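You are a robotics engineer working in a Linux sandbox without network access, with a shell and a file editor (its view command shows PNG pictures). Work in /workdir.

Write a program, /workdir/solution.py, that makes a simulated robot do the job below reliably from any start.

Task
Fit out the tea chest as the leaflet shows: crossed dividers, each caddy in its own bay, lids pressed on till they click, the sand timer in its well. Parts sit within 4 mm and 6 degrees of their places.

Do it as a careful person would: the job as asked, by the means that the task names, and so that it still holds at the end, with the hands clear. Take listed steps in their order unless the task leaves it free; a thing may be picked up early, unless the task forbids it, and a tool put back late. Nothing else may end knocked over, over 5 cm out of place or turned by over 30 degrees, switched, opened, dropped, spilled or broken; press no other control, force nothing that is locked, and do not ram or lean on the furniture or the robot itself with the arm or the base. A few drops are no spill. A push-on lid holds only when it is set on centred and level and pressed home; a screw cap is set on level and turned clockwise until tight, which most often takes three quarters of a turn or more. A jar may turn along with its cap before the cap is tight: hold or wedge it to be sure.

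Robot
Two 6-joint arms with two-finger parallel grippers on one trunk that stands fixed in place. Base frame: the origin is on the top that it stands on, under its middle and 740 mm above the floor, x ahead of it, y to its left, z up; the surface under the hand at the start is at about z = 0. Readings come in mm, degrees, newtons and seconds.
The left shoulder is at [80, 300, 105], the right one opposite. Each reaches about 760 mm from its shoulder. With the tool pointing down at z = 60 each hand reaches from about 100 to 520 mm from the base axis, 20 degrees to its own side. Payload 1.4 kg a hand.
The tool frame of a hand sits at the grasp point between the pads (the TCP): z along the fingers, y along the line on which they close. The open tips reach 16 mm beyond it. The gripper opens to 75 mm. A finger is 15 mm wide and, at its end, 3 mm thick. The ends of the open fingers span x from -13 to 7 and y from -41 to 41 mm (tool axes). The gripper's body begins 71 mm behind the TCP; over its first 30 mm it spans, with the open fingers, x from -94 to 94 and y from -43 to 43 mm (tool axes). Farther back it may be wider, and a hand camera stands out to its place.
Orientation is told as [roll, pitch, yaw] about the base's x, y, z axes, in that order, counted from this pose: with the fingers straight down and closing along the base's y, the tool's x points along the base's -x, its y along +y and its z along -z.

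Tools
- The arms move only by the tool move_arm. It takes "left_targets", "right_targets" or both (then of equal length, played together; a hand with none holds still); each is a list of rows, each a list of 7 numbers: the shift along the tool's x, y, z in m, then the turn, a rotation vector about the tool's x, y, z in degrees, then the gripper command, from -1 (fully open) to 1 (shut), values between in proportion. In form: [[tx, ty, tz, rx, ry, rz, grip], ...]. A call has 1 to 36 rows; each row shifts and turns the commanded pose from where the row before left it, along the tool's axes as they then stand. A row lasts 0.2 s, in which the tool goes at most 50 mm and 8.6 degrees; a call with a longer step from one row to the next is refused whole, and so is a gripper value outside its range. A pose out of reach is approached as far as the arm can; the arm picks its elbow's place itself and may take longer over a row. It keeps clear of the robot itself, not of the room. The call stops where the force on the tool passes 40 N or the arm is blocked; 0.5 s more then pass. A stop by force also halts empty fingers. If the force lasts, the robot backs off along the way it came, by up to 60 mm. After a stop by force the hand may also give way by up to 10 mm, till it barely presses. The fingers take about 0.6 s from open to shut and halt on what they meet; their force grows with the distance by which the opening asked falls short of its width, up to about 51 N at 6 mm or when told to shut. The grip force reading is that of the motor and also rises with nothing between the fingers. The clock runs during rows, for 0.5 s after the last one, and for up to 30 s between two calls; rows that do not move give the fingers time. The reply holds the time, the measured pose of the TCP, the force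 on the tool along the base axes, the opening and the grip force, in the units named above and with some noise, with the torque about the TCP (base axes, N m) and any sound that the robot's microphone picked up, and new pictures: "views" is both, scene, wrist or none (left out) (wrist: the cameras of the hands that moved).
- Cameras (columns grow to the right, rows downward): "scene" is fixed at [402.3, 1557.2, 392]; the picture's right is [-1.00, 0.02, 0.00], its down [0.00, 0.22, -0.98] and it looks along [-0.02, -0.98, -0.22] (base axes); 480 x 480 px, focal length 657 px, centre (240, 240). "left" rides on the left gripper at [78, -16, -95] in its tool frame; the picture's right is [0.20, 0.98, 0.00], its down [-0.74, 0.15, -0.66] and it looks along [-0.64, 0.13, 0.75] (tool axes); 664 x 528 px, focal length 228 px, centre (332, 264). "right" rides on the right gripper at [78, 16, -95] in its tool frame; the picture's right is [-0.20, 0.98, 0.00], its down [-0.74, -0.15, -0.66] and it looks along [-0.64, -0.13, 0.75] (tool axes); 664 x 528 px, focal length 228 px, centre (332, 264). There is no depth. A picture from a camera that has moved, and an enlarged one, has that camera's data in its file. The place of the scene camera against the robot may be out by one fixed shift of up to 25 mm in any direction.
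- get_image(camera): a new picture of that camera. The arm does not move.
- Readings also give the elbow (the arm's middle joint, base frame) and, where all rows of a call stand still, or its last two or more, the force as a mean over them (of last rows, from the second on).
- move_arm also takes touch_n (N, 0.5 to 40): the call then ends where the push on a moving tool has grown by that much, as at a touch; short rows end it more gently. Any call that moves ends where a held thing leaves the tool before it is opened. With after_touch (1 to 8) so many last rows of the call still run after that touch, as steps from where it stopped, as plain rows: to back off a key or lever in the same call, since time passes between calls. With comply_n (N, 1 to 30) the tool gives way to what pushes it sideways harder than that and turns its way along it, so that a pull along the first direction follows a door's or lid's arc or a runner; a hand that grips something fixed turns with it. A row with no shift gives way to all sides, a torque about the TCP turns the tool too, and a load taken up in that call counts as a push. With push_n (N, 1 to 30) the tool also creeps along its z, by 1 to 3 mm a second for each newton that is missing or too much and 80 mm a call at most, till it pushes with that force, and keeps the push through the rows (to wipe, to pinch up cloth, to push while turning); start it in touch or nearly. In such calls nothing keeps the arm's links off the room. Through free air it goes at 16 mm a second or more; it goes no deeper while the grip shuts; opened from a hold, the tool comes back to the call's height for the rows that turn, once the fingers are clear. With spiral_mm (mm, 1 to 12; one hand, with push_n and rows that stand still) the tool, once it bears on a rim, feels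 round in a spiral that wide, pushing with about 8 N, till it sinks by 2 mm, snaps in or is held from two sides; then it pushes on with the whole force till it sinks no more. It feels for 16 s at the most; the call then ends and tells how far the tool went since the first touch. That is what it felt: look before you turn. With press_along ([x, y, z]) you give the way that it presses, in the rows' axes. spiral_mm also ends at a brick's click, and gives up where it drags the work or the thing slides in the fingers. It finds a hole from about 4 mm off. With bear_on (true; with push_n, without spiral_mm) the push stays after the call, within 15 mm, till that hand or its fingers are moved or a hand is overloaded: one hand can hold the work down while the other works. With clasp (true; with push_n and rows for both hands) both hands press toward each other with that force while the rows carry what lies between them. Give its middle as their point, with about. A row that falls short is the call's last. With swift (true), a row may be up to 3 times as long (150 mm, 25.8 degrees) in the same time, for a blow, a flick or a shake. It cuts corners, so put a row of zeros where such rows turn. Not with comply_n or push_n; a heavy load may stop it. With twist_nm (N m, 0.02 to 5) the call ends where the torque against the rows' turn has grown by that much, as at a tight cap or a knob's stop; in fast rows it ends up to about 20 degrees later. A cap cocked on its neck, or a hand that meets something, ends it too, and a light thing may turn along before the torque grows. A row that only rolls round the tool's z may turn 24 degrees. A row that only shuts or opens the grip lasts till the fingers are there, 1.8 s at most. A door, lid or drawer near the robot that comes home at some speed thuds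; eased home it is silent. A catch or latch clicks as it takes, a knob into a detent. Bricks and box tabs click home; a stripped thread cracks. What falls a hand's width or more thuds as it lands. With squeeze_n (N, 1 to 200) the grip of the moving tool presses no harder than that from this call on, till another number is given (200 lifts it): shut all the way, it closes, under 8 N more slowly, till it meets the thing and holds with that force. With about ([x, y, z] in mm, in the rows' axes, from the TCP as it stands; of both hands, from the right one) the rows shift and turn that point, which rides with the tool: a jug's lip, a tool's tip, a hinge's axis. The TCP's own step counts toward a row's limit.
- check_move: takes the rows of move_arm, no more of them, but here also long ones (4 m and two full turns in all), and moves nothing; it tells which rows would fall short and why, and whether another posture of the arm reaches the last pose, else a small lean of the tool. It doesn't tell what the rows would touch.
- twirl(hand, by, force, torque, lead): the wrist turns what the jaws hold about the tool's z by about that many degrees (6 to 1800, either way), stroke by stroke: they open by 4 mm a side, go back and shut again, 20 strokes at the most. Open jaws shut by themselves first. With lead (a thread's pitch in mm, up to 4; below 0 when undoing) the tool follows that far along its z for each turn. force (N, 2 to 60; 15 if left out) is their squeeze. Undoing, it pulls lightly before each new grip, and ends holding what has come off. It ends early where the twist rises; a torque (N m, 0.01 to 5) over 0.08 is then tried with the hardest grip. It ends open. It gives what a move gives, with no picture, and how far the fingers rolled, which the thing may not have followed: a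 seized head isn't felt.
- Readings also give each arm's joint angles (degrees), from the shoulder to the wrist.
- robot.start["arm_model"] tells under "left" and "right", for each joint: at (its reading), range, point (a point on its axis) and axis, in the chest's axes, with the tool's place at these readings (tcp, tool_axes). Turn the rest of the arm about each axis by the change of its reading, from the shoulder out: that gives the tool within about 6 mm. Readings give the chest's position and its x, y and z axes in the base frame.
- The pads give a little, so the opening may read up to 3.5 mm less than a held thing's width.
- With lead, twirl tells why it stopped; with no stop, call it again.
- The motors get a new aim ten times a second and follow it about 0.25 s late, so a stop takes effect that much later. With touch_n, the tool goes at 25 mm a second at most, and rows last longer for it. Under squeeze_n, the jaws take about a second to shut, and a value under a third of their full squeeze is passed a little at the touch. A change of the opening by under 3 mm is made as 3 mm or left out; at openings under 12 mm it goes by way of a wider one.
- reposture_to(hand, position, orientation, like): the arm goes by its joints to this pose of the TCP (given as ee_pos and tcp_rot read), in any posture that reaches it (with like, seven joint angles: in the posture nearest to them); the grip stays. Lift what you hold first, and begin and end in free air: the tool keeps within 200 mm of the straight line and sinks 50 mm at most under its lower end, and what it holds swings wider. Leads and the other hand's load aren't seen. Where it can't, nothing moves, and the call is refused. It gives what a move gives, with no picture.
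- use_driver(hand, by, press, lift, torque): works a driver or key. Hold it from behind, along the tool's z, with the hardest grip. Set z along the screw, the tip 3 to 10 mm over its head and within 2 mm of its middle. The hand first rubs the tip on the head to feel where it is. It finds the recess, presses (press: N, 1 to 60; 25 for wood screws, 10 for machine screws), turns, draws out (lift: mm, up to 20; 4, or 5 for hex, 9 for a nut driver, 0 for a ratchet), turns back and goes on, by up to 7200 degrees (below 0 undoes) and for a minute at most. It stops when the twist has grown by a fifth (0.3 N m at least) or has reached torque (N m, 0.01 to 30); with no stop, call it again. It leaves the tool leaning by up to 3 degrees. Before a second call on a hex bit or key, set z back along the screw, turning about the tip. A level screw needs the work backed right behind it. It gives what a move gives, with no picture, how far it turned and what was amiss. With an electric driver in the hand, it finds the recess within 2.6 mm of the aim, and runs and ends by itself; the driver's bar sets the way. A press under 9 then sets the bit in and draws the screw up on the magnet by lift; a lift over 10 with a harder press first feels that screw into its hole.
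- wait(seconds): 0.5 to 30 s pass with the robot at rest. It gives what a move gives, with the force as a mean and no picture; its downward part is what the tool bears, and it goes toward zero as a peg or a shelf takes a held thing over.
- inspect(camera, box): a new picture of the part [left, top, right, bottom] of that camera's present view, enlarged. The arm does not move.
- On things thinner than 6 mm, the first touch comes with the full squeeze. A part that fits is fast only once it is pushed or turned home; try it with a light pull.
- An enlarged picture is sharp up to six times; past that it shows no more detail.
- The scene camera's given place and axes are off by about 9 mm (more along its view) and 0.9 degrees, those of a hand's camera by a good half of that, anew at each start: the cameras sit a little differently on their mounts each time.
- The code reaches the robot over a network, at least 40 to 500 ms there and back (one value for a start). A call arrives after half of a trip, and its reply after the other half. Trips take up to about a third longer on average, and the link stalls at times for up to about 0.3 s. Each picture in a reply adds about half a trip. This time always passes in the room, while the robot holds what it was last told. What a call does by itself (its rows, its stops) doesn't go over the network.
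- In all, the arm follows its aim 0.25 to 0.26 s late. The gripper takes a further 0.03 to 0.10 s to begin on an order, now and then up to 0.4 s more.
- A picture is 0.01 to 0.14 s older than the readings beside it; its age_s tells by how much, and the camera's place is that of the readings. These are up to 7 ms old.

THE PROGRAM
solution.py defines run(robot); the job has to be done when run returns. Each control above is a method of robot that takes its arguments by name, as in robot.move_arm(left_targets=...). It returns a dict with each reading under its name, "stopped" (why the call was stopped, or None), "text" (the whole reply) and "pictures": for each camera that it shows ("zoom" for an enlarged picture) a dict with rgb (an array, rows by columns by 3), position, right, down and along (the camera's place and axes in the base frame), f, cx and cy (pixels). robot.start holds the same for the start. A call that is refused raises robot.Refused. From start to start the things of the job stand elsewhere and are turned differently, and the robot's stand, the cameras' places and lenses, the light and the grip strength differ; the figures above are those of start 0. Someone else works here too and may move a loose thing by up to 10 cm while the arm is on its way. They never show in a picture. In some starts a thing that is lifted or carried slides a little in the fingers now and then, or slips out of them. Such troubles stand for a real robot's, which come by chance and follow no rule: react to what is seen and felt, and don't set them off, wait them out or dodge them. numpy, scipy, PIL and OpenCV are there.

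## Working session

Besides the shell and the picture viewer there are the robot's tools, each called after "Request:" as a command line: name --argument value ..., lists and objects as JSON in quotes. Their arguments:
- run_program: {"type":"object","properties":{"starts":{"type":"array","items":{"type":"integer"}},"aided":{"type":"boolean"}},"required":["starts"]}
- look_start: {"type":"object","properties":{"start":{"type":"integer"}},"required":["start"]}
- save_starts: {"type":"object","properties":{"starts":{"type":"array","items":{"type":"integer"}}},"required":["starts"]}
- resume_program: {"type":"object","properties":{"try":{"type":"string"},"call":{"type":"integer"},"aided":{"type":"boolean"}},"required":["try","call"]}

Start 0 reads:
clock: 0.0
left_ee_pos: [399.1, 296.0, 130.1]
left_tcp_rot: [-0.5, -0.4, 0.4]
left_wrist_force: [-0.7, -0.1, -0.6]
left_ft_torque: [0.02, 0.0, 0.01]
left_opening: 75.0
left_grasp_force: 0.1
left_joint angles: [0.3, 24.7, 0.0, 73.1, 81.8, 89.5, 0.7]
left_elbow: [191.1, 299.1, 345.1]
right_ee_pos: [388.7, -219.1, 130.7]
right_tcp_rot: [0.5, -0.2, 0.5]
right_wrist_force: [0.3, -0.4, -0.7]
right_ft_torque: [0.03, 0.01, 0.01]
right_opening: 75.0
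right_grasp_force: 0.1
right_joint angles: [12.1, 24.4, 0.0, 73.5, 81.8, 89.5, 11.6]
right_elbow: [186.0, -273.1, 345.0]
chest position: [-0.0, -0.0, 105.0]
chest axes: [[1.0, 0.0, 0.0], [0.0, 1.0, 0.0], [0.0, 0.0, 1.0]]
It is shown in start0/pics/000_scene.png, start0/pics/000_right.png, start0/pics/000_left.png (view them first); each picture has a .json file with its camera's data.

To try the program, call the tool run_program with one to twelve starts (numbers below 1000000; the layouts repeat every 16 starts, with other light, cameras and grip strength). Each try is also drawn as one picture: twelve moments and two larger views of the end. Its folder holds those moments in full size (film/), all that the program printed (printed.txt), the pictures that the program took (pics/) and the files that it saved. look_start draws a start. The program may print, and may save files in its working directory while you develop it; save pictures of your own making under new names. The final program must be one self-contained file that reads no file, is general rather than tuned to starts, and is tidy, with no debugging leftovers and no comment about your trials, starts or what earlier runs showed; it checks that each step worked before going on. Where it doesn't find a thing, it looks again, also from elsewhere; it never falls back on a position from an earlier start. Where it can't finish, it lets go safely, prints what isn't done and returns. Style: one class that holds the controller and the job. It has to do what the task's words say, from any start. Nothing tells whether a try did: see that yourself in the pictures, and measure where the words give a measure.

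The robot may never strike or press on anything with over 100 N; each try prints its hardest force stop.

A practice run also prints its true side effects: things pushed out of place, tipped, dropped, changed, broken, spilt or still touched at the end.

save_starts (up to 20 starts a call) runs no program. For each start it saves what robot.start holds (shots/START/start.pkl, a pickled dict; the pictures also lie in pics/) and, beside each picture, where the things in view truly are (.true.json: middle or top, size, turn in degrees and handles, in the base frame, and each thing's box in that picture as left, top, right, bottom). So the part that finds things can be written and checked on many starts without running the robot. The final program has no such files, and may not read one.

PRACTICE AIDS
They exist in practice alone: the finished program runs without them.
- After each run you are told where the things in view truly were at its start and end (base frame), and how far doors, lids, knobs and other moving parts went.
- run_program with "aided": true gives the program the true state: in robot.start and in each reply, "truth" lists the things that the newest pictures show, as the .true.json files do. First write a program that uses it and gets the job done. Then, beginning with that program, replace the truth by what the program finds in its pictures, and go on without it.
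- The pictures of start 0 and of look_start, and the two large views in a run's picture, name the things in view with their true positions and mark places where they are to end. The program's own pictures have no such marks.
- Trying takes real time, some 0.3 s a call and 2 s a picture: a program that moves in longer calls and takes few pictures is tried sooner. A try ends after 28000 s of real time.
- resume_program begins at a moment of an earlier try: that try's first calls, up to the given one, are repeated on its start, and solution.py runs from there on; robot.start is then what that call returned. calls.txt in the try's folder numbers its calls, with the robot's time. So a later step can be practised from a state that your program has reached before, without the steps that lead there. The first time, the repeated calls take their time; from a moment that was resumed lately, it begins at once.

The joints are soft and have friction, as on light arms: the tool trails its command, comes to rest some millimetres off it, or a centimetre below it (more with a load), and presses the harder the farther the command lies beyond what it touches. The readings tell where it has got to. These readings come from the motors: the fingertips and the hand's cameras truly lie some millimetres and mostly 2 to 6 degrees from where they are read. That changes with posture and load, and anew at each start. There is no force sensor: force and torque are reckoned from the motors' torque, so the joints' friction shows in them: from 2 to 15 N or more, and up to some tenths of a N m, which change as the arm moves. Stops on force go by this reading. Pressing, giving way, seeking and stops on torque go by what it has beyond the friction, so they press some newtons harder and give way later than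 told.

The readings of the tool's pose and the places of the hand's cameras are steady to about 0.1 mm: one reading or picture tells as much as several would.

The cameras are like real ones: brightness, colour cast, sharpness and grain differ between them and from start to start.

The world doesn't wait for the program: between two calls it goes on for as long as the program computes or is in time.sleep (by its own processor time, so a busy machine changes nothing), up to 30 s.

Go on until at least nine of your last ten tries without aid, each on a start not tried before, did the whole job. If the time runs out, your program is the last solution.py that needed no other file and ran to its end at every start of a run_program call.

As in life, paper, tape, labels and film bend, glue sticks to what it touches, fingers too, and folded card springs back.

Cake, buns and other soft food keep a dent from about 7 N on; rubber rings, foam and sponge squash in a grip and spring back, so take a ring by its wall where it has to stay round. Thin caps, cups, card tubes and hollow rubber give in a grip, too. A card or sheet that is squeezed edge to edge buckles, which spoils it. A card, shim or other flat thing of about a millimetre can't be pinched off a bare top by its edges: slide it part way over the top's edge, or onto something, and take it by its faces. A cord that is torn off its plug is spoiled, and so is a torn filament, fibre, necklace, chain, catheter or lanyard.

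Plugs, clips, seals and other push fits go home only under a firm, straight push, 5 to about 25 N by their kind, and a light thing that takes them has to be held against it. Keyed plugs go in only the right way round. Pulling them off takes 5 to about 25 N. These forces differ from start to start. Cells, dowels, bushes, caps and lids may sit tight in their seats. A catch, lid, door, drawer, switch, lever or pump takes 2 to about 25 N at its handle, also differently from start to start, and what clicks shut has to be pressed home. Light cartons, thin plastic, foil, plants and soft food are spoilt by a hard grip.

```bash
cd /workdir && ls -laR . | head -50 && cat start0/pics/*.json && nproc && free -g && python3 -c "import cv2, scipy, numpy, sys; print(cv2.__version__, scipy.__version__, numpy.__version__, sys.version)"
```

```text
.:
total 16
drwxr-xr-x  4 agent agent 4096 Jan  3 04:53 .
drwxr-xr-x 22 root  root  4096 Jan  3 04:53 ..
drwxr-xr-x  2 agent agent 4096 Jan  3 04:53 pics
drwxr-xr-x  3 agent agent 4096 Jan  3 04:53 start0

./pics:
total 8
drwxr-xr-x 2 agent agent 4096 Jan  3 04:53 .
drwxr-xr-x 4 agent agent 4096 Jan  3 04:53 ..

./start0:
total 12
drwxr-xr-x 3 agent agent 4096 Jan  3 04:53 .
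drwxr-xr-x 4 agent agent 4096 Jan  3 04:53 ..
drwxr-xr-x 2 agent agent 4096 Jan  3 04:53 pics

./start0/pics:
total 1156
drwxr-xr-x 2 agent agent   4096 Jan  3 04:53 .
drwxr-xr-x 3 agent agent   4096 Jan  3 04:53 ..
-rw-r--r-- 1 agent agent    195 Jan  1  1970 000_left.json
-rw-r--r-- 1 agent agent 502211 Jan  1  1970 000_left.png
-rw-r--r-- 1 agent agent    197 Jan  1  1970 000_right.json
-rw-r--r-- 1 agent agent 328447 Jan  1  1970 000_right.png
-rw-r--r-- 1 agent agent    195 Jan  1  1970 000_scene.json
-rw-r--r-- 1 agent agent 324859 Jan  1  1970 000_scene.png
{"position": [321.4, 281.4, 224.0], "right": [-0.208, 0.9781, -0.0105], "down": [0.7339, 0.1632, 0.6594], "along": [0.6466, 0.1295, -0.7518], "f": 227.5, "cx": 332.0, "cy": 264.0, "age_s": 0.033}{"position": [310.3, -204.8, 225.2], "right": [0.1955, 0.9807, 0.0099], "down": [0.7375, -0.1536, 0.6577], "along": [0.6465, -0.1213, -0.7533], "f": 227.5, "cx": 332.0, "cy": 264.0, "age_s": 0.025}{"position": [402.3, 1557.2, 392.0], "right": [-0.9997, 0.0225, 0.0], "down": [0.0049, 0.2161, -0.9764], "along": [-0.022, -0.9761, -0.2162], "f": 657.4, "cx": 240.0, "cy": 240.0, "age_s": 0.093}2
               total        used        free      shared  buff/cache   available
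Mem:               3           0           3           0           0           3
Swap:              0           0           0
4.12.0 1.16.1 2.3.5 3.13.15 (main, Aug  5 2026, 12:25:43) [GCC 15.3.0]
```

View /workdir/start0/pics/000_scene.png

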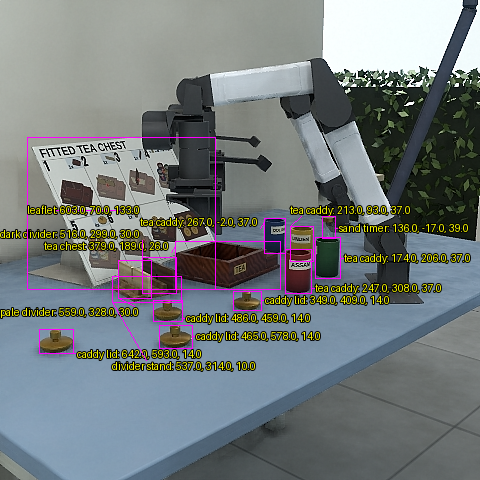

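View /workdir/start0/pics/000_right.png

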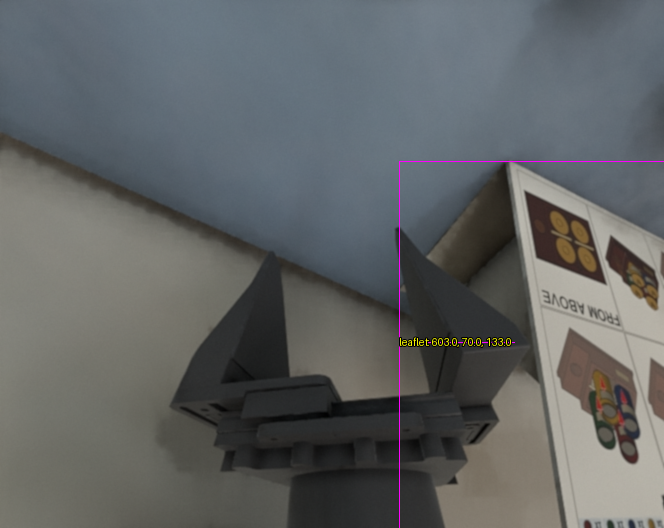

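View /workdir/start0/pics/000_left.png

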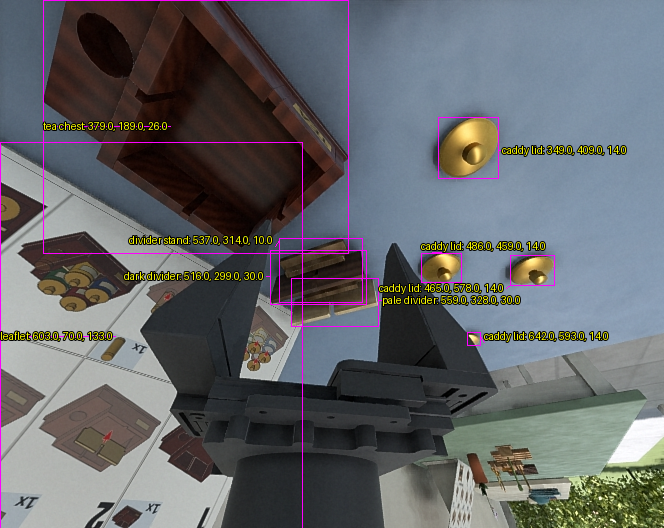

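Request:
save_starts --starts '[0,1,2,3,4,5,6,7,8,9,10,11,12,13,14,15]'

```text
shots/0: start.pkl, pics/000_scene.true.json, pics/000_right.true.json, pics/000_left.true.json
shots/1: start.pkl, pics/000_scene.true.json, pics/000_right.true.json, pics/000_left.true.json
shots/2: start.pkl, pics/000_scene.true.json, pics/000_right.true.json, pics/000_left.true.json
shots/3: start.pkl, pics/000_scene.true.json, pics/000_right.true.json, pics/000_left.true.json
shots/4: start.pkl, pics/000_scene.true.json, pics/000_right.true.json, pics/000_left.true.json
shots/5: start.pkl, pics/000_scene.true.json, pics/000_right.true.json, pics/000_left.true.json
shots/6: start.pkl, pics/000_scene.true.json, pics/000_right.true.json, pics/000_left.true.json
shots/7: start.pkl, pics/000_scene.true.json, pics/000_right.true.json, pics/000_left.true.json
shots/8: start.pkl, pics/000_scene.true.json, pics/000_right.true.json, pics/000_left.true.json
shots/9: start.pkl, pics/000_scene.true.json, pics/000_right.true.json, pics/000_left.true.json
shots/10: start.pkl, pics/000_scene.true.json, pics/000_right.true.json, pics/000_left.true.json
shots/11: start.pkl, pics/000_scene.true.json, pics/000_right.true.json, pics/000_left.true.json
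shots/12: start.pkl, pics/000_scene.true.json, pics/000_right.true.json, pics/000_left.true.json
shots/13: start.pkl, pics/000_scene.true.json, pics/000_right.true.json, pics/000_left.true.json
shots/14: start.pkl, pics/000_scene.true.json, pics/000_right.true.json, pics/000_left.true.json
shots/15: start.pkl, pics/000_scene.true.json, pics/000_right.true.json, pics/000_left.true.json
```

```bash
cd /workdir && ls shots/0 shots/0/pics && cat shots/0/pics/000_scene.true.json && echo && python3 -c "
import pickle
d=pickle.load(open('shots/0/start.pkl','rb'))
for k,v in d.items():
    if k=='pictures':
        for c,p in v.items():
            print(c,{a:(b if a!='rgb' else b.shape) for a,b in p.items()})
    else: print(k,':',v)
"
```

```text
shots/0:
pics
start.pkl

shots/0/pics:
000_left.json
000_left.png
000_left.true.json
000_right.json
000_right.png
000_right.true.json
000_scene.json
000_scene.png
000_scene.true.json
{"time_s": 0.0, "things": [{"name": "tea chest", "centre": [379.0, 189.0, 26.0], "size": [187.0, 142.0, 52.0], "yaw": -127.0, "tilt": 0, "foot_top_z": [0.0, 52.0], "box": [175, 241, 280, 289]}, {"name": "pale divider", "centre": [559.0, 328.0, 30.0], "size": [121.0, 6.0, 43.0], "yaw": -56.0, "tilt": 0, "foot_top_z": [8.0, 51.0], "box": [118, 260, 151, 298]}, {"name": "dark divider", "centre": [516.0, 299.0, 30.0], "size": [121.0, 6.0, 43.0], "yaw": -56.0, "tilt": 0, "foot_top_z": [8.0, 51.0], "box": [142, 257, 176, 293]}, {"name": "tea caddy", "centre": [247.0, 308.0, 37.0], "size": [50.0, 50.0, 74.0], "yaw": -170.0, "tilt": 0, "foot_top_z": [0.0, 74.0], "box": [285, 249, 311, 293]}, {"name": "tea caddy", "centre": [174.0, 206.0, 37.0], "size": [50.0, 50.0, 74.0], "yaw": 58.0, "tilt": 0, "foot_top_z": [0.0, 74.0], "box": [315, 237, 340, 278]}, {"name":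 "tea caddy", "centre": [267.0, -2.0, 37.0], "size": [50.0, 50.0, 74.0], "yaw": -145.0, "tilt": 0, "foot_top_z": [0.0, 74.0], "box": [264, 218, 285, 253]}, {"name": "tea caddy", "centre": [213.0, 93.0, 37.0], "size": [50.0, 50.0, 74.0], "yaw": 163.0, "tilt": 0, "foot_top_z": [0.0, 74.0], "box": [290, 226, 313, 261]}, {"name": "sand timer", "centre": [136.0, -17.0, 39.0], "size": [28.0, 28.0, 78.0], "yaw": 28.0, "tilt": 0, "foot_top_z": [0.0, 78.0], "box": [322, 216, 335, 238]}, {"name": "caddy lid", "centre": [349.0, 409.0, 14.0], "size": [50.0, 50.0, 28.0], "yaw": -52.0, "tilt": 0, "foot_top_z": [0.0, 28.0], "box": [233, 291, 261, 310]}, {"name": "caddy lid", "centre": [642.0, 593.0, 14.0], "size": [50.0, 50.0, 28.0], "yaw": 68.0, "tilt": 0, "foot_top_z": [0.0, 28.0], "box": [39, 329, 73, 353]}, {"name": "caddy lid", "centre": [486.0, 459.0, 14.0], "size": [50.0, 50.0, 28.0], "yaw": 160.0, "tilt": 0, "foot_top_z": [0.0, 28.0], "box": [153, 300, 182, 321]}, {"name": "caddy lid", "centre": [465.0, 578.0, 14.0], "size": [50.0, 50.0, 28.0], "yaw": -58.0, "tilt": 0, "foot_top_z": [0.0, 28.0], "box": [159, 325, 192, 348]}, {"name": "divider stand", "centre": [537.0, 314.0, 10.0], "size": [100.0, 90.0, 20.0], "yaw": -146.0, "tilt": 0, "foot_top_z": [0.0, 20.0], "box": [112, 276, 181, 302]}, {"name": "leaflet", "centre": [603.0, 70.0, 133.0], "size": [420.0, 193.0, 265.0], "yaw": -124.0, "tilt": 0, "foot_top_z": [0.0, 265.0], "box": [27, 137, 215, 289]}]}
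stopped : None
text : clock: 0.0
left_ee_pos: [399.1, 296.0, 130.1]
left_tcp_rot: [-0.5, -0.4, 0.4]
left_wrist_force: [-0.7, -0.1, -0.6]
left_ft_torque: [0.02, 0.0, 0.01]
left_opening: 75.0
left_grasp_force: 0.1
left_joint angles: [0.3, 24.7, 0.0, 73.1, 81.8, 89.5, 0.7]
left_elbow: [191.1, 299.1, 345.1]
right_ee_pos: [388.7, -219.1, 130.7]
right_tcp_rot: [0.5, -0.2, 0.5]
right_wrist_force: [0.3, -0.4, -0.7]
right_ft_torque: [0.03, 0.01, 0.01]
right_opening: 75.0
right_grasp_force: 0.1
right_joint angles: [12.1, 24.4, 0.0, 73.5, 81.8, 89.5, 11.6]
right_elbow: [186.0, -273.1, 345.0]
chest position: [-0.0, -0.0, 105.0]
chest axes: [[1.0, 0.0, 0.0], [0.0, 1.0, 0.0], [0.0, 0.0, 1.0]]
clock : 0.0
left_ee_pos : [399.1, 296.0, 130.1]
left_tcp_rot : [-0.5, -0.4, 0.4]
left_wrist_force : [-0.7, -0.1, -0.6]
left_ft_torque : [0.02, 0.0, 0.01]
left_opening : 75.0
left_grasp_force : 0.1
left_joint angles : [0.3, 24.7, 0.0, 73.1, 81.8, 89.5, 0.7]
left_elbow : [191.1, 299.1, 345.1]
right_ee_pos : [388.7, -219.1, 130.7]
right_tcp_rot : [0.5, -0.2, 0.5]
right_wrist_force : [0.3, -0.4, -0.7]
right_ft_torque : [0.03, 0.01, 0.01]
right_opening : 75.0
right_grasp_force : 0.1
right_joint angles : [12.1, 24.4, 0.0, 73.5, 81.8, 89.5, 11.6]
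right_elbow : [186.0, -273.1, 345.0]
chest position : [-0.0, -0.0, 105.0]
chest axes : [[1.0, 0.0, 0.0], [0.0, 1.0, 0.0], [0.0, 0.0, 1.0]]
scene {'position': array([ 402.3, 1557.2,  392. ]), 'right': array([-0.9997,  0.0225,  0.    ]), 'down': array([ 0.0049,  0.2161, -0.9764]), 'along': array([-0.022 , -0.9761, -0.2162]), 'f': 657.4, 'cx': 240.0, 'cy': 240.0, 'age_s': 0.093, 'rgb': (480, 480, 3)}
right {'position': array([ 310.3, -204.8,  225.2]), 'right': array([0.1955, 0.9807, 0.0099]), 'down': array([ 0.7375, -0.1536,  0.6577]), 'along': array([ 0.6465, -0.1213, -0.7533]), 'f': 227.5, 'cx': 332.0, 'cy': 264.0, 'age_s': 0.025, 'rgb': (528, 664, 3)}
left {'position': array([321.4, 281.4, 224. ]), 'right': array([-0.208 ,  0.9781, -0.0105]), 'down': array([0.7339, 0.1632, 0.6594]), 'along': array([ 0.6466,  0.1295, -0.7518]), 'f': 227.5, 'cx': 332.0, 'cy': 264.0, 'age_s': 0.033, 'rgb': (528, 664, 3)}
arm_model : {'left': {'at': [0.31, 24.75, 0.0, 73.1, 81.77, 89.46, 0.66], 'range': [[-148.0, 173.0], [-88.0, 118.0], [0.0, 0.0], [2.0, 175.0], [-88.0, 88.0], [2.0, 178.0], [-118.0, 118.0]], 'point': [[60.0, 300.0, -40.9], [80.0, 299.9, 0.0], [80.0, 299.9, 0.0], [190.5, 299.3, 239.8], [441.4, 297.9, 265.8], [481.4, 297.7, 192.1], [442.1, 297.6, 156.5]], 'axis': [[0.0, 0.0, -1.0], [0.0054, 1.0, 0.0], [0.0, 0.0, 0.0], [0.0054, 1.0, 0.0], [0.0054, 1.0, 0.0], [1.0, -0.0054, 0.0067], [-0.0066, 0.0094, 0.9999]], 'slides': [False, False, False, False, False, False, False], 'tcp': [399.0, 296.1, 25.2], 'tool_axes': [[-1.0, -0.0062, -0.0066], [-0.0061, 0.9999, -0.0095], [0.0066, -0.0094, -0.9999]]}, 'right': {'at': [12.13, 24.42, 0.0, 73.47, 81.77, 89.52, 11.63], 'range': [[-148.0, 173.0], [-88.0, 118.0], [0.0, 0.0], [2.0, 175.0], [-88.0, 88.0], [2.0, 178.0], [-118.0, 118.0]], 'point':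 [[60.0, -300.0, -40.9], [79.5, -295.8, 0.0], [79.5, -295.8, 0.0], [186.2, -272.8, 240.4], [431.6, -220.1, 266.2], [470.6, -211.8, 192.5], [432.1, -219.7, 156.9]], 'axis': [[0.0, 0.0, 1.0], [-0.2101, 0.9777, 0.0], [0.0, 0.0, 0.0], [-0.2101, 0.9777, 0.0], [-0.2101, 0.9777, 0.0], [-0.9777, -0.2101, -0.006], [0.0041, 0.0095, -0.9999]], 'slides': [False, False, False, False, False, False, False], 'tcp': [388.7, -218.9, 25.8], 'tool_axes': [[-1.0, -0.0086, -0.0042], [-0.0087, 0.9999, 0.0094], [0.0041, 0.0095, -0.9999]]}}
```

```bash
cd /workdir && mkdir -p v && python3 -c "
import pickle,numpy as np
from PIL import Image
ims=[pickle.load(open(f'shots/{i}/start.pkl','rb'))['pictures']['scene']['rgb'] for i in range(16)]
for k in range(2):
    a=np.vstack([np.hstack(ims[k*8+r*4:k*8+r*4+4]) for r in range(2)])
    Image.fromarray(a).save(f'v/scenes{k}.png')
"
```

```text
(no output)
```

View /workdir/v/scenes0.png

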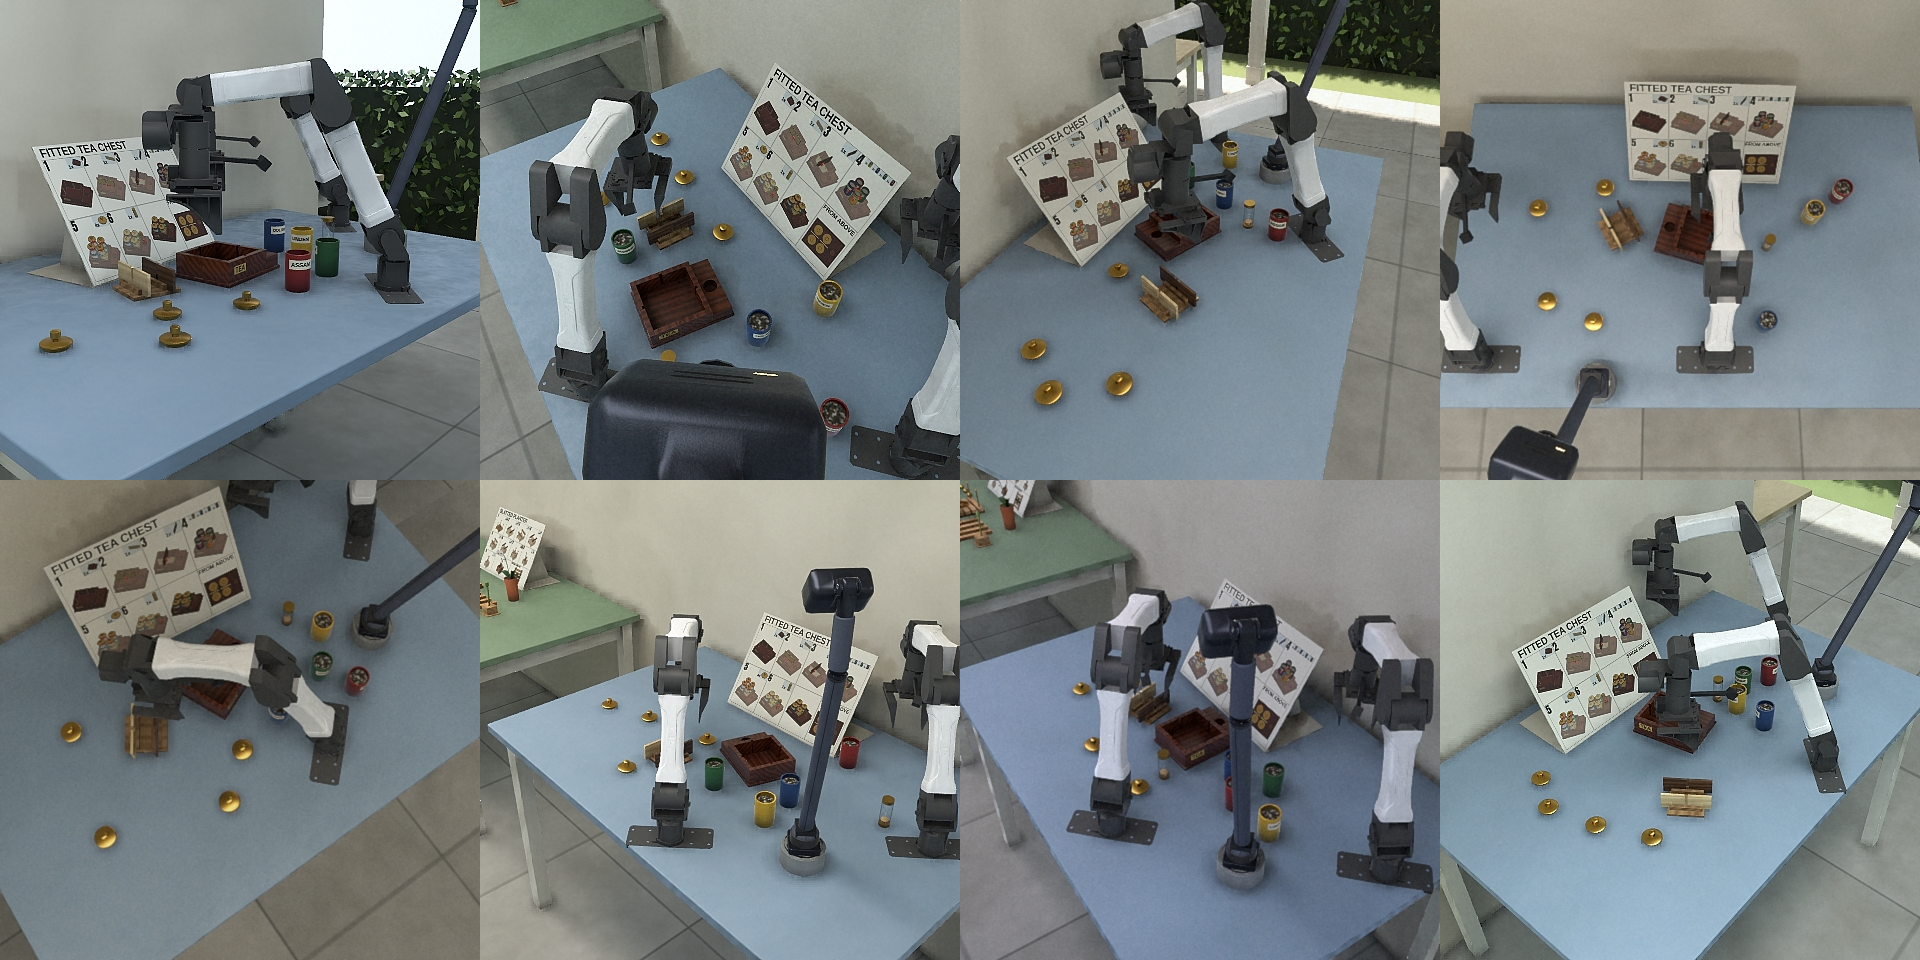

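View /workdir/v/scenes1.png

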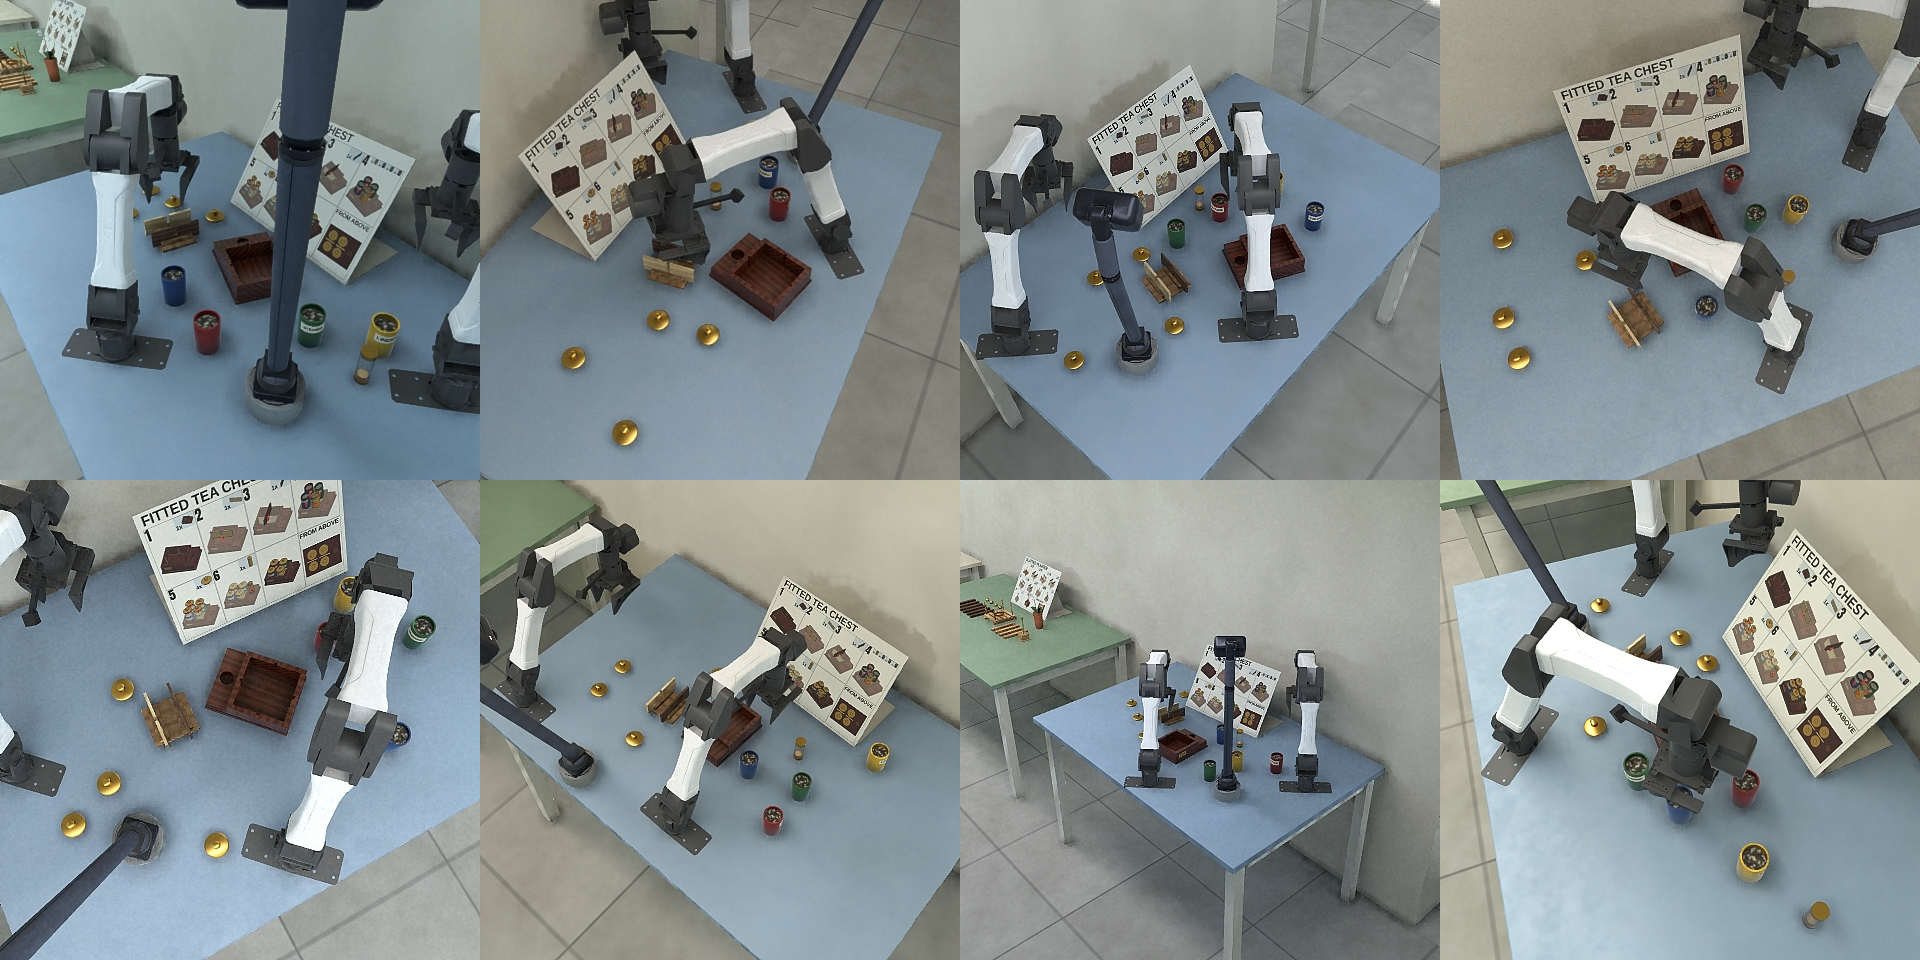

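```bash
cd /workdir && cat > truth.py <<'E'
import json,pickle,numpy as np
def load(i):
    out=[]
    for c in ('scene','left','right'):
        for t in json.load(open(f'shots/{i}/pics/000_{c}.true.json'))['things']:
            if not any(o['name']==t['name'] and o['centre']==t['centre'] for o in out): out.append(t)
    return out
if __name__=='__main__':
  for i in range(16):
    d=pickle.load(open(f'shots/{i}/start.pkl','rb'))
    print('==',i,d['left_ee_pos'],d['right_ee_pos'],d['pictures']['scene']['position'],d['pictures']['scene']['f'],d['pictures']['left']['f'],d['pictures']['right']['f'], d['chest position'])
    T=load(i)
    for n in sorted(set(t['name'] for t in T)):
        print('  ',n,' | '.join(f"{[int(x) for x in t['centre']]} {t['yaw']:.0f}" for t in T if t['name']==n),[t['size'] for t in T if t['name']==n][0], set(k for t in T if t['name']==n for k in t)-{'name','centre','size','yaw','tilt','foot_top_z','box'} or '')
E
python3 truth.py
```

```text
== 0 [399.1, 296.0, 130.1] [388.7, -219.1, 130.7] [ 402.3 1557.2  392. ] 657.4 227.5 227.5 [-0.0, -0.0, 105.0]
   caddy lid [349, 409, 14] -52 | [642, 593, 14] 68 | [486, 459, 14] 160 | [465, 578, 14] -58 [50.0, 50.0, 28.0] 
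   dark divider [516, 299, 30] -56 [121.0, 6.0, 43.0] 
   divider stand [537, 314, 10] -146 [100.0, 90.0, 20.0] 
   leaflet [603, 70, 133] -124 [420.0, 193.0, 265.0] 
   pale divider [559, 328, 30] -56 [121.0, 6.0, 43.0] 
   sand timer [136, -17, 39] 28 [28.0, 28.0, 78.0] 
   tea caddy [247, 308, 37] -170 | [174, 206, 37] 58 | [267, -2, 37] -145 | [213, 93, 37] 163 [50.0, 50.0, 74.0] 
   tea chest [379, 189, 26] -127 [187.0, 142.0, 52.0] 
== 1 [399.4, 296.8, 130.5] [398.8, -296.8, 130.7] [-179.6  -18.2  898.5] 455.5 227.5 227.5 [0.1, -0.0, 105.1]
   caddy lid [504, 453, 14] 75 | [749, 372, 14] 128 | [471, 127, 14] 131 | [623, 265, 14] 24 [50.0, 50.0, 28.0] 
   dark divider [439, 245, 30] -46 [121.0, 6.0, 43.0] 
   divider stand [457, 263, 10] -136 [100.0, 90.0, 20.0] 
   leaflet [603, -39, 133] -134 [420.0, 193.0, 265.0] 
   pale divider [476, 281, 30] -46 [121.0, 6.0, 43.0] 
   sand timer [118, 153, 39] 44 [28.0, 28.0, 78.0] 
   tea caddy [87, -155, 37] -102 | [360, 330, 37] -59 | [229, 1, 37] -47 | [325, -128, 37] -127 [50.0, 50.0, 74.0] 
   tea chest [265, 173, 26] -53 [187.0, 142.0, 52.0] 
== 2 [399.2, 296.2, 131.2] [308.2, -296.4, 130.2] [ 673.5 1025.6  763.9] 442.7 227.5 227.5 [0.0, 0.1, 105.1]
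   caddy lid [783, 395, 14] 69 | [768, 506, 14] 175 | [568, 237, 14] -130 | [643, 538, 14] 165 [50.0, 50.0, 28.0] 
   dark divider [461, 361, 30] -70 [121.0, 6.0, 43.0] 
   divider stand [485, 370, 10] -160 [100.0, 90.0, 20.0] 
   leaflet [548, -22, 133] -140 [420.0, 193.0, 265.0] 
   pale divider [510, 378, 30] -70 [121.0, 6.0, 43.0] 
   sand timer [197, 196, 39] -73 [28.0, 28.0, 78.0] 
   tea caddy [146, 263, 37] 138 | [276, -57, 37] 78 | [214, 80, 37] 104 | [103, -118, 37] -171 [50.0, 50.0, 74.0] 
   tea chest [384, 153, 26] 18 [187.0, 142.0, 52.0] 
== 3 [399.2, 296.6, 120.8] [399.5, -296.9, 130.7] [ -30.9 -207.1 1420.7] 538.3 227.5 227.5 [0.0, 0.1, 104.9]
   caddy lid [155, 15, 14] 93 | [531, 1, 14] 128 | [209, 140, 14] -143 | [470, 183, 14] -44 [50.0, 50.0, 28.0] 
   dark divider [425, -69, 30] 29 [121.0, 6.0, 43.0] 
   divider stand [412, -46, 10] -61 [100.0, 90.0, 20.0] 
   leaflet [647, -279, 133] -91 [420.0, 193.0, 265.0] 
   pale divider [400, -24, 30] 29 [121.0, 6.0, 43.0] 
   sand timer [362, -445, 39] -25 [28.0, 28.0, 78.0] 
   tea caddy [509, -650, 37] -153 | [152, -429, 37] 26 | [448, -568, 37] -155 [50.0, 50.0, 74.0] 
   tea chest [389, -246, 26] 74 [187.0, 142.0, 52.0] 
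== 4 [399.2, 296.3, 116.3] [301.3, -241.7, 130.2] [ 173.2  728.8 1409.5] 623.5 227.5 227.5 [-0.2, 0.1, 105.1]
   caddy lid [523, 608, 14] -165 | [258, 354, 14] -111 | [663, 383, 14] -153 | [265, 480, 14] -146 [50.0, 50.0, 28.0] 
   dark divider [462, 350, 30] -77 [121.0, 6.0, 43.0] 
   divider stand [488, 356, 10] -167 [100.0, 90.0, 20.0] 
   leaflet [531, 18, 133] -141 [420.0, 193.0, 265.0] 
   pale divider [513, 361, 30] -77 [121.0, 6.0, 43.0] 
   sand timer [208, 6, 39] -143 [28.0, 28.0, 78.0] 
   tea caddy [22, 153, 37] -99 | [110, 129, 37] -145 | [189, 254, 37] 154 | [122, 26, 37] -38 [50.0, 50.0, 74.0] 
   tea chest [343, 177, 26] -111 [187.0, 142.0, 52.0] 
== 5 [399.3, 296.4, 124.9] [398.8, -297.0, 130.6] [-1104.    158.2  1032.5] 659.4 227.5 227.5 [0.0, 0.1, 105.0]
   caddy lid [586, 418, 14] -76 | [653, 551, 14] 124 | [473, 238, 14] 14 | [323, 444, 14] -176 [50.0, 50.0, 28.0] 
   dark divider [363, 321, 30] -48 [121.0, 6.0, 43.0] 
   divider stand [382, 338, 10] -138 [100.0, 90.0, 20.0] 
   leaflet [626, -31, 133] -134 [420.0, 193.0, 265.0] 
   pale divider [401, 356, 30] -48 [121.0, 6.0, 43.0] 
   sand timer [137, -206, 39] -72 [28.0, 28.0, 78.0] 
   tea caddy [386, -151, 37] 131 | [264, 209, 37] 49 | [207, 19, 37] 49 | [128, 82, 37] 118 [50.0, 50.0, 74.0] 
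   tea chest [375, 97, 26] 26 [187.0, 142.0, 52.0] 
== 6 [399.2, 296.6, 132.4] [388.7, -219.2, 131.2] [-884.9  -84.7 1160.2] 659.4 227.5 227.5 [-0.2, 0.0, 105.1]
   caddy lid [188, 274, 14] -113 | [582, 403, 14] 175 | [311, 427, 14] 10 | [529, 536, 14] -176 [50.0, 50.0, 28.0] 
   dark divider [469, 308, 30] -29 [121.0, 6.0, 43.0] 
   divider stand [482, 331, 10] -119 [100.0, 90.0, 20.0] 
   leaflet [590, 68, 133] -136 [420.0, 193.0, 265.0] 
   pale divider [494, 353, 30] -29 [121.0, 6.0, 43.0] 
   sand timer [241, 225, 39] -172 [28.0, 28.0, 78.0] 
   tea caddy [182, 40, 37] 45 | [244, -39, 37] 124 | [271, 58, 37] -29 | [109, -46, 37] -35 [50.0, 50.0, 74.0] 
   tea chest [384, 168, 26] -42 [187.0, 142.0, 52.0] 
== 7 [399.3, 296.3, 129.7] [399.3, -297.7, 130.5] [ 513.7 1460.3 1224. ] 659.4 227.5 227.5 [0.1, 0.0, 105.1]
   caddy lid [788, 294, 14] 116 | [762, 392, 14] 73 | [515, 506, 14] 25 | [646, 458, 14] 45 [50.0, 50.0, 28.0] 
   dark divider [421, 371, 30] -9 [121.0, 6.0, 43.0] 
   divider stand [425, 397, 10] -99 [100.0, 90.0, 20.0] 
   leaflet [651, -8, 133] -135 [420.0, 193.0, 265.0] 
   pale divider [429, 422, 30] -9 [121.0, 6.0, 43.0] 
   sand timer [304, 16, 39] -23 [28.0, 28.0, 78.0] 
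   tea caddy [144, -54, 37] -109 | [226, -18, 37] 139 | [190, 140, 37] 74 | [255, 64, 37] 117 [50.0, 50.0, 74.0] 
   tea chest [435, 125, 26] 147 [187.0, 142.0, 52.0] 
== 8 [399.1, 296.2, 121.6] [306.4, -297.9, 129.8] [-437.6  -12.4  682.8] 447.0 227.5 227.5 [0.1, 0.2, 105.1]
   caddy lid [607, 406, 14] 84 | [556, 326, 14] 121 | [483, 428, 14] -90 | [510, 201, 14] 51 [50.0, 50.0, 28.0] 
   dark divider [391, 275, 30] -54 [121.0, 6.0, 43.0] 
   divider stand [412, 290, 10] -144 [100.0, 90.0, 20.0] 
   leaflet [516, -45, 133] -134 [420.0, 193.0, 265.0] 
   pale divider [433, 306, 30] -54 [121.0, 6.0, 43.0] 
   sand timer [63, -151, 39] 109 [28.0, 28.0, 78.0] 
   tea caddy [93, 134, 37] 86 | [140, -55, 37] -83 | [204, 227, 37] 141 | [137, -186, 37] -77 [50.0, 50.0, 74.0] 
   tea chest [320, 77, 26] 27 [187.0, 142.0, 52.0] 
== 9 [397.0, 296.4, 131.3] [308.3, -296.6, 130.2] [ 623.8 1107.  1209.2] 649.3 227.5 227.5 [0.1, 0.1, 105.0]
   caddy lid [510, 371, 14] 31 | [420, 440, 14] -81 | [639, 591, 14] -117 | [700, 402, 14] 76 [50.0, 50.0, 28.0] 
   dark divider [421, 224, 30] -39 [121.0, 6.0, 43.0] 
   divider stand [437, 244, 10] -129 [100.0, 90.0, 20.0] 
   leaflet [507, -40, 133] -139 [420.0, 193.0, 265.0] 
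   pale divider [454, 265, 30] -39 [121.0, 6.0, 43.0] 
   sand timer [286, 101, 39] 20 [28.0, 28.0, 78.0] 
   tea caddy [149, 174, 37] -89 | [382, 77, 37] -4 | [134, 65, 37] 116 [50.0, 50.0, 74.0] 
   tea chest [261, 338, 26] -60 [187.0, 142.0, 52.0] 
== 10 [389.2, 218.4, 138.7] [399.5, -296.8, 130.6] [-808.1 -117.6 1428.6] 659.4 227.5 227.5 [0.1, -0.1, 105.2]
   caddy lid [80, -92, 14] 16 | [245, 110, 14] 105 | [-1, 156, 14] 153 | [316, -11, 14] -59 [50.0, 50.0, 28.0] 
   dark divider [230, -98, 30] 31 [121.0, 6.0, 43.0] 
   divider stand [216, -75, 10] -59 [100.0, 90.0, 20.0] 
   leaflet [622, -73, 133] -43 [420.0, 193.0, 265.0] 
   pale divider [203, -53, 30] 31 [121.0, 6.0, 43.0] 
   sand timer [483, -181, 39] 156 [28.0, 28.0, 78.0] 
   tea caddy [444, -237, 37] -126 | [357, -110, 37] 136 | [391, -496, 37] -83 | [522, -403, 37] 20 [50.0, 50.0, 74.0] 
   tea chest [272, -340, 26] 105 [187.0, 142.0, 52.0] 
== 11 [399.4, 296.7, 129.5] [308.5, -297.9, 130.1] [ 226.   494.5 1053.8] 451.5 227.5 227.5 [0.1, 0.0, 105.1]
   caddy lid [778, 351, 14] -19 | [567, 313, 14] 87 | [592, 578, 14] 123 | [672, 515, 14] 39 [50.0, 50.0, 28.0] 
   dark divider [383, 365, 30] -29 [121.0, 6.0, 43.0] 
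   divider stand [396, 388, 10] -119 [100.0, 90.0, 20.0] 
   leaflet [538, -46, 133] -135 [420.0, 193.0, 265.0] 
   pale divider [408, 411, 30] -29 [121.0, 6.0, 43.0] 
   sand timer [119, 166, 39] -125 [28.0, 28.0, 78.0] 
   tea caddy [329, -18, 37] 42 | [241, 55, 37] 33 | [257, 303, 37] 86 | [159, -7, 37] -75 [50.0, 50.0, 74.0] 
   tea chest [378, 146, 26] -41 [187.0, 142.0, 52.0] 
== 12 [399.3, 296.3, 117.1] [400.5, -297.0, 130.6] [  52.6 -207.4 1027. ] 488.7 227.5 227.5 [0.0, -0.1, 104.9]
   caddy lid [285, 145, 14] 140 | [86, 102, 14] -69 | [-14, 141, 14] -2 | [32, -149, 14] 36 [50.0, 50.0, 28.0] 
   dark divider [270, 6, 30] 41 [121.0, 6.0, 43.0] 
   divider stand [253, 25, 10] -49 [100.0, 90.0, 20.0] 
   leaflet [638, -36, 133] -47 [420.0, 193.0, 265.0] 
   pale divider [236, 44, 30] 41 [121.0, 6.0, 43.0] 
   sand timer [468, -360, 39] -147 [28.0, 28.0, 78.0] 
   tea caddy [514, -248, 37] -13 | [586, -436, 37] -115 | [342, -433, 37] 99 | [629, -267, 37] 57 [50.0, 50.0, 74.0] 
   tea chest [365, -134, 26] 87 [187.0, 142.0, 52.0] 
== 13 [399.2, 296.5, 130.0] [399.5, -296.4, 130.6] [-430.3 -876.7 1559.8] 659.4 227.5 227.5 [0.2, 0.1, 105.1]
   caddy lid [220, 159, 14] -90 | [327, 169, 14] 3 | [494, -68, 14] -147 | [170, -40, 14] -148 [50.0, 50.0, 28.0] 
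   dark divider [318, -56, 30] 4 [121.0, 6.0, 43.0] 
   divider stand [316, -30, 10] -86 [100.0, 90.0, 20.0] 
   leaflet [660, -312, 133] -93 [420.0, 193.0, 265.0] 
   pale divider [315, -5, 30] 4 [121.0, 6.0, 43.0] 
   sand timer [428, -416, 39] -26 [28.0, 28.0, 78.0] 
   tea caddy [214, -494, 37] 49 | [339, -488, 37] 75 | [300, -344, 37] 172 | [545, -589, 37] 6 [50.0, 50.0, 74.0] 
   tea chest [350, -206, 26] 178 [187.0, 142.0, 52.0] 
== 14 [399.4, 296.1, 113.5] [399.1, -296.7, 130.2] [-1981.9    -7.8  1545.4] 659.4 227.5 227.5 [0.0, 0.1, 105.0]
   caddy lid [756, 216, 14] 35 | [659, 454, 14] 60 | [536, 409, 14] -156 | [386, 364, 14] -85 [50.0, 50.0, 28.0] 
   dark divider [523, 250, 30] -53 [121.0, 6.0, 43.0] 
   divider stand [544, 265, 10] -143 [100.0, 90.0, 20.0] 
   leaflet [601, -19, 133] -130 [420.0, 193.0, 265.0] 
   pale divider [565, 281, 30] -53 [121.0, 6.0, 43.0] 
   sand timer [333, -48, 39] -172 [28.0, 28.0, 78.0] 
   tea caddy [162, -193, 37] -131 | [97, 69, 37] 137 | [363, 26, 37] 120 | [166, -36, 37] 32 [50.0, 50.0, 74.0] 
   tea chest [298, 200, 26] -42 [187.0, 142.0, 52.0] 
== 15 [306.4, 297.0, 146.0] [399.7, -296.5, 130.8] [ 595.2 -630.3  896.8] 485.6 227.5 227.5 [0.0, -0.1, 104.9]
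   caddy lid [186, -203, 14] 31 | [245, 107, 14] -83 | [337, 61, 14] -168 | [11, 123, 14] 51 [50.0, 50.0, 28.0] 
   dark divider [216, -27, 30] 74 [121.0, 6.0, 43.0] 
   divider stand [191, -20, 10] -16 [100.0, 90.0, 20.0] 
   leaflet [558, 88, 133] -41 [420.0, 193.0, 265.0] 
   pale divider [166, -13, 30] 74 [121.0, 6.0, 43.0] 
   sand timer [722, -389, 39] -122 [28.0, 28.0, 78.0] 
   tea caddy [533, -222, 37] -176 | [330, -275, 37] 5 | [435, -304, 37] -117 | [597, -350, 37] 97 [50.0, 50.0, 74.0] 
   tea chest [373, -133, 26] -45 [187.0, 142.0, 52.0] 
```

Request:
look_start --start 12

```text
clock: 0.0
left_ee_pos: [399.3, 296.3, 117.1]
left_tcp_rot: [-0.4, -0.4, 0.4]
left_wrist_force: [-0.3, -1.4, -0.3]
left_ft_torque: [-0.01, -0.01, 0.01]
left_opening: 75.0
left_grasp_force: 0.0
left_joint angles: [0.3, 24.6, 0.0, 76.4, 78.7, 89.6, 0.7]
left_elbow: [189.9, 299.0, 344.9]
right_ee_pos: [400.5, -297.0, 130.6]
right_tcp_rot: [0.4, -0.7, -0.5]
right_wrist_force: [0.6, 0.8, 0.4]
right_ft_torque: [0.01, -0.01, -0.03]
right_opening: 75.0
right_grasp_force: 0.1
right_joint angles: [0.2, 24.9, 0.0, 72.8, 81.7, 89.6, 0.7]
right_elbow: [191.0, -300.1, 345.1]
chest position: [0.0, -0.1, 104.9]
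chest axes: [[1.0, 0.0, 0.0], [0.0, 1.0, 0.0], [0.0, 0.0, 1.0]]
pictures: runs/002_start12/pics/000_scene.png, runs/002_start12/pics/000_right.png, runs/002_start12/pics/000_left.png
```

View /workdir/runs/002_start12/pics/000_scene.png

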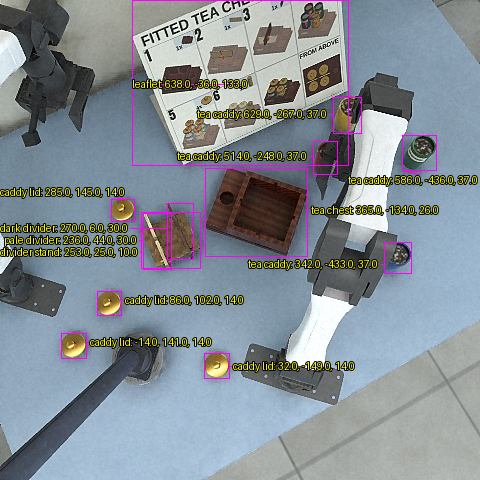

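View /workdir/runs/002_start12/pics/000_right.png

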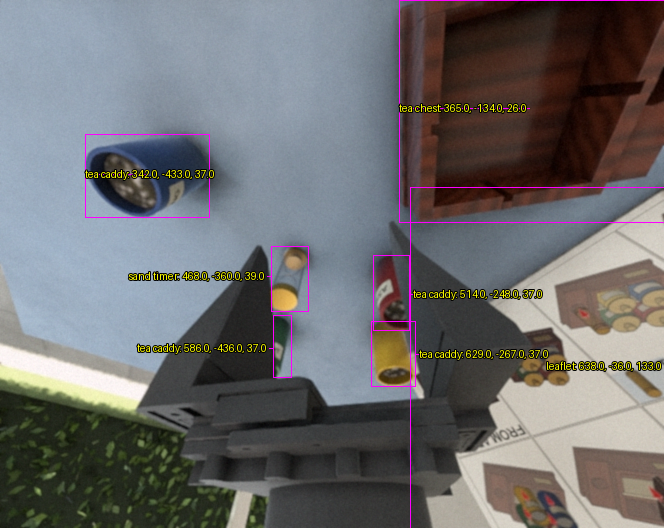

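```bash
cd /workdir && cat > solution.py <<'E'
import numpy as np, pickle
from PIL import Image
def run(robot):
    s=robot.start
    print(s.keys())
    print(s['truth'])
    p=s['pictures']['scene']
    def proj(X):
        d=np.array(X)-p['position']
        z=d@p['along']
        return p['cx']+p['f']*(d@p['right'])/z, p['cy']+p['f']*(d@p['down'])/z, p['f']/z
    seen=set()
    T=s['truth']
    if isinstance(T,dict): T=T.get('things',T)
    for t in T:
        n=t['name']
        if n in seen or n in('pale divider','dark divider'): continue
        seen.add(n)
        u,v,k=proj(t['centre'])
        r=max(max(t['size'])*0.62*k+6,40)
        box=[int(max(0,u-r)),int(max(0,v-r)),int(min(480,u+r)),int(min(480,v+r))]
        o=robot.inspect(camera='scene',box=box)
        z=o['pictures']['zoom']
        print(n,box,z['rgb'].shape,z['f'],z['cx'],z['cy'],o.keys())
        Image.fromarray(z['rgb']).save('z_'+n.replace(' ','_')+'.png')
E
```

```text
(no output)
```

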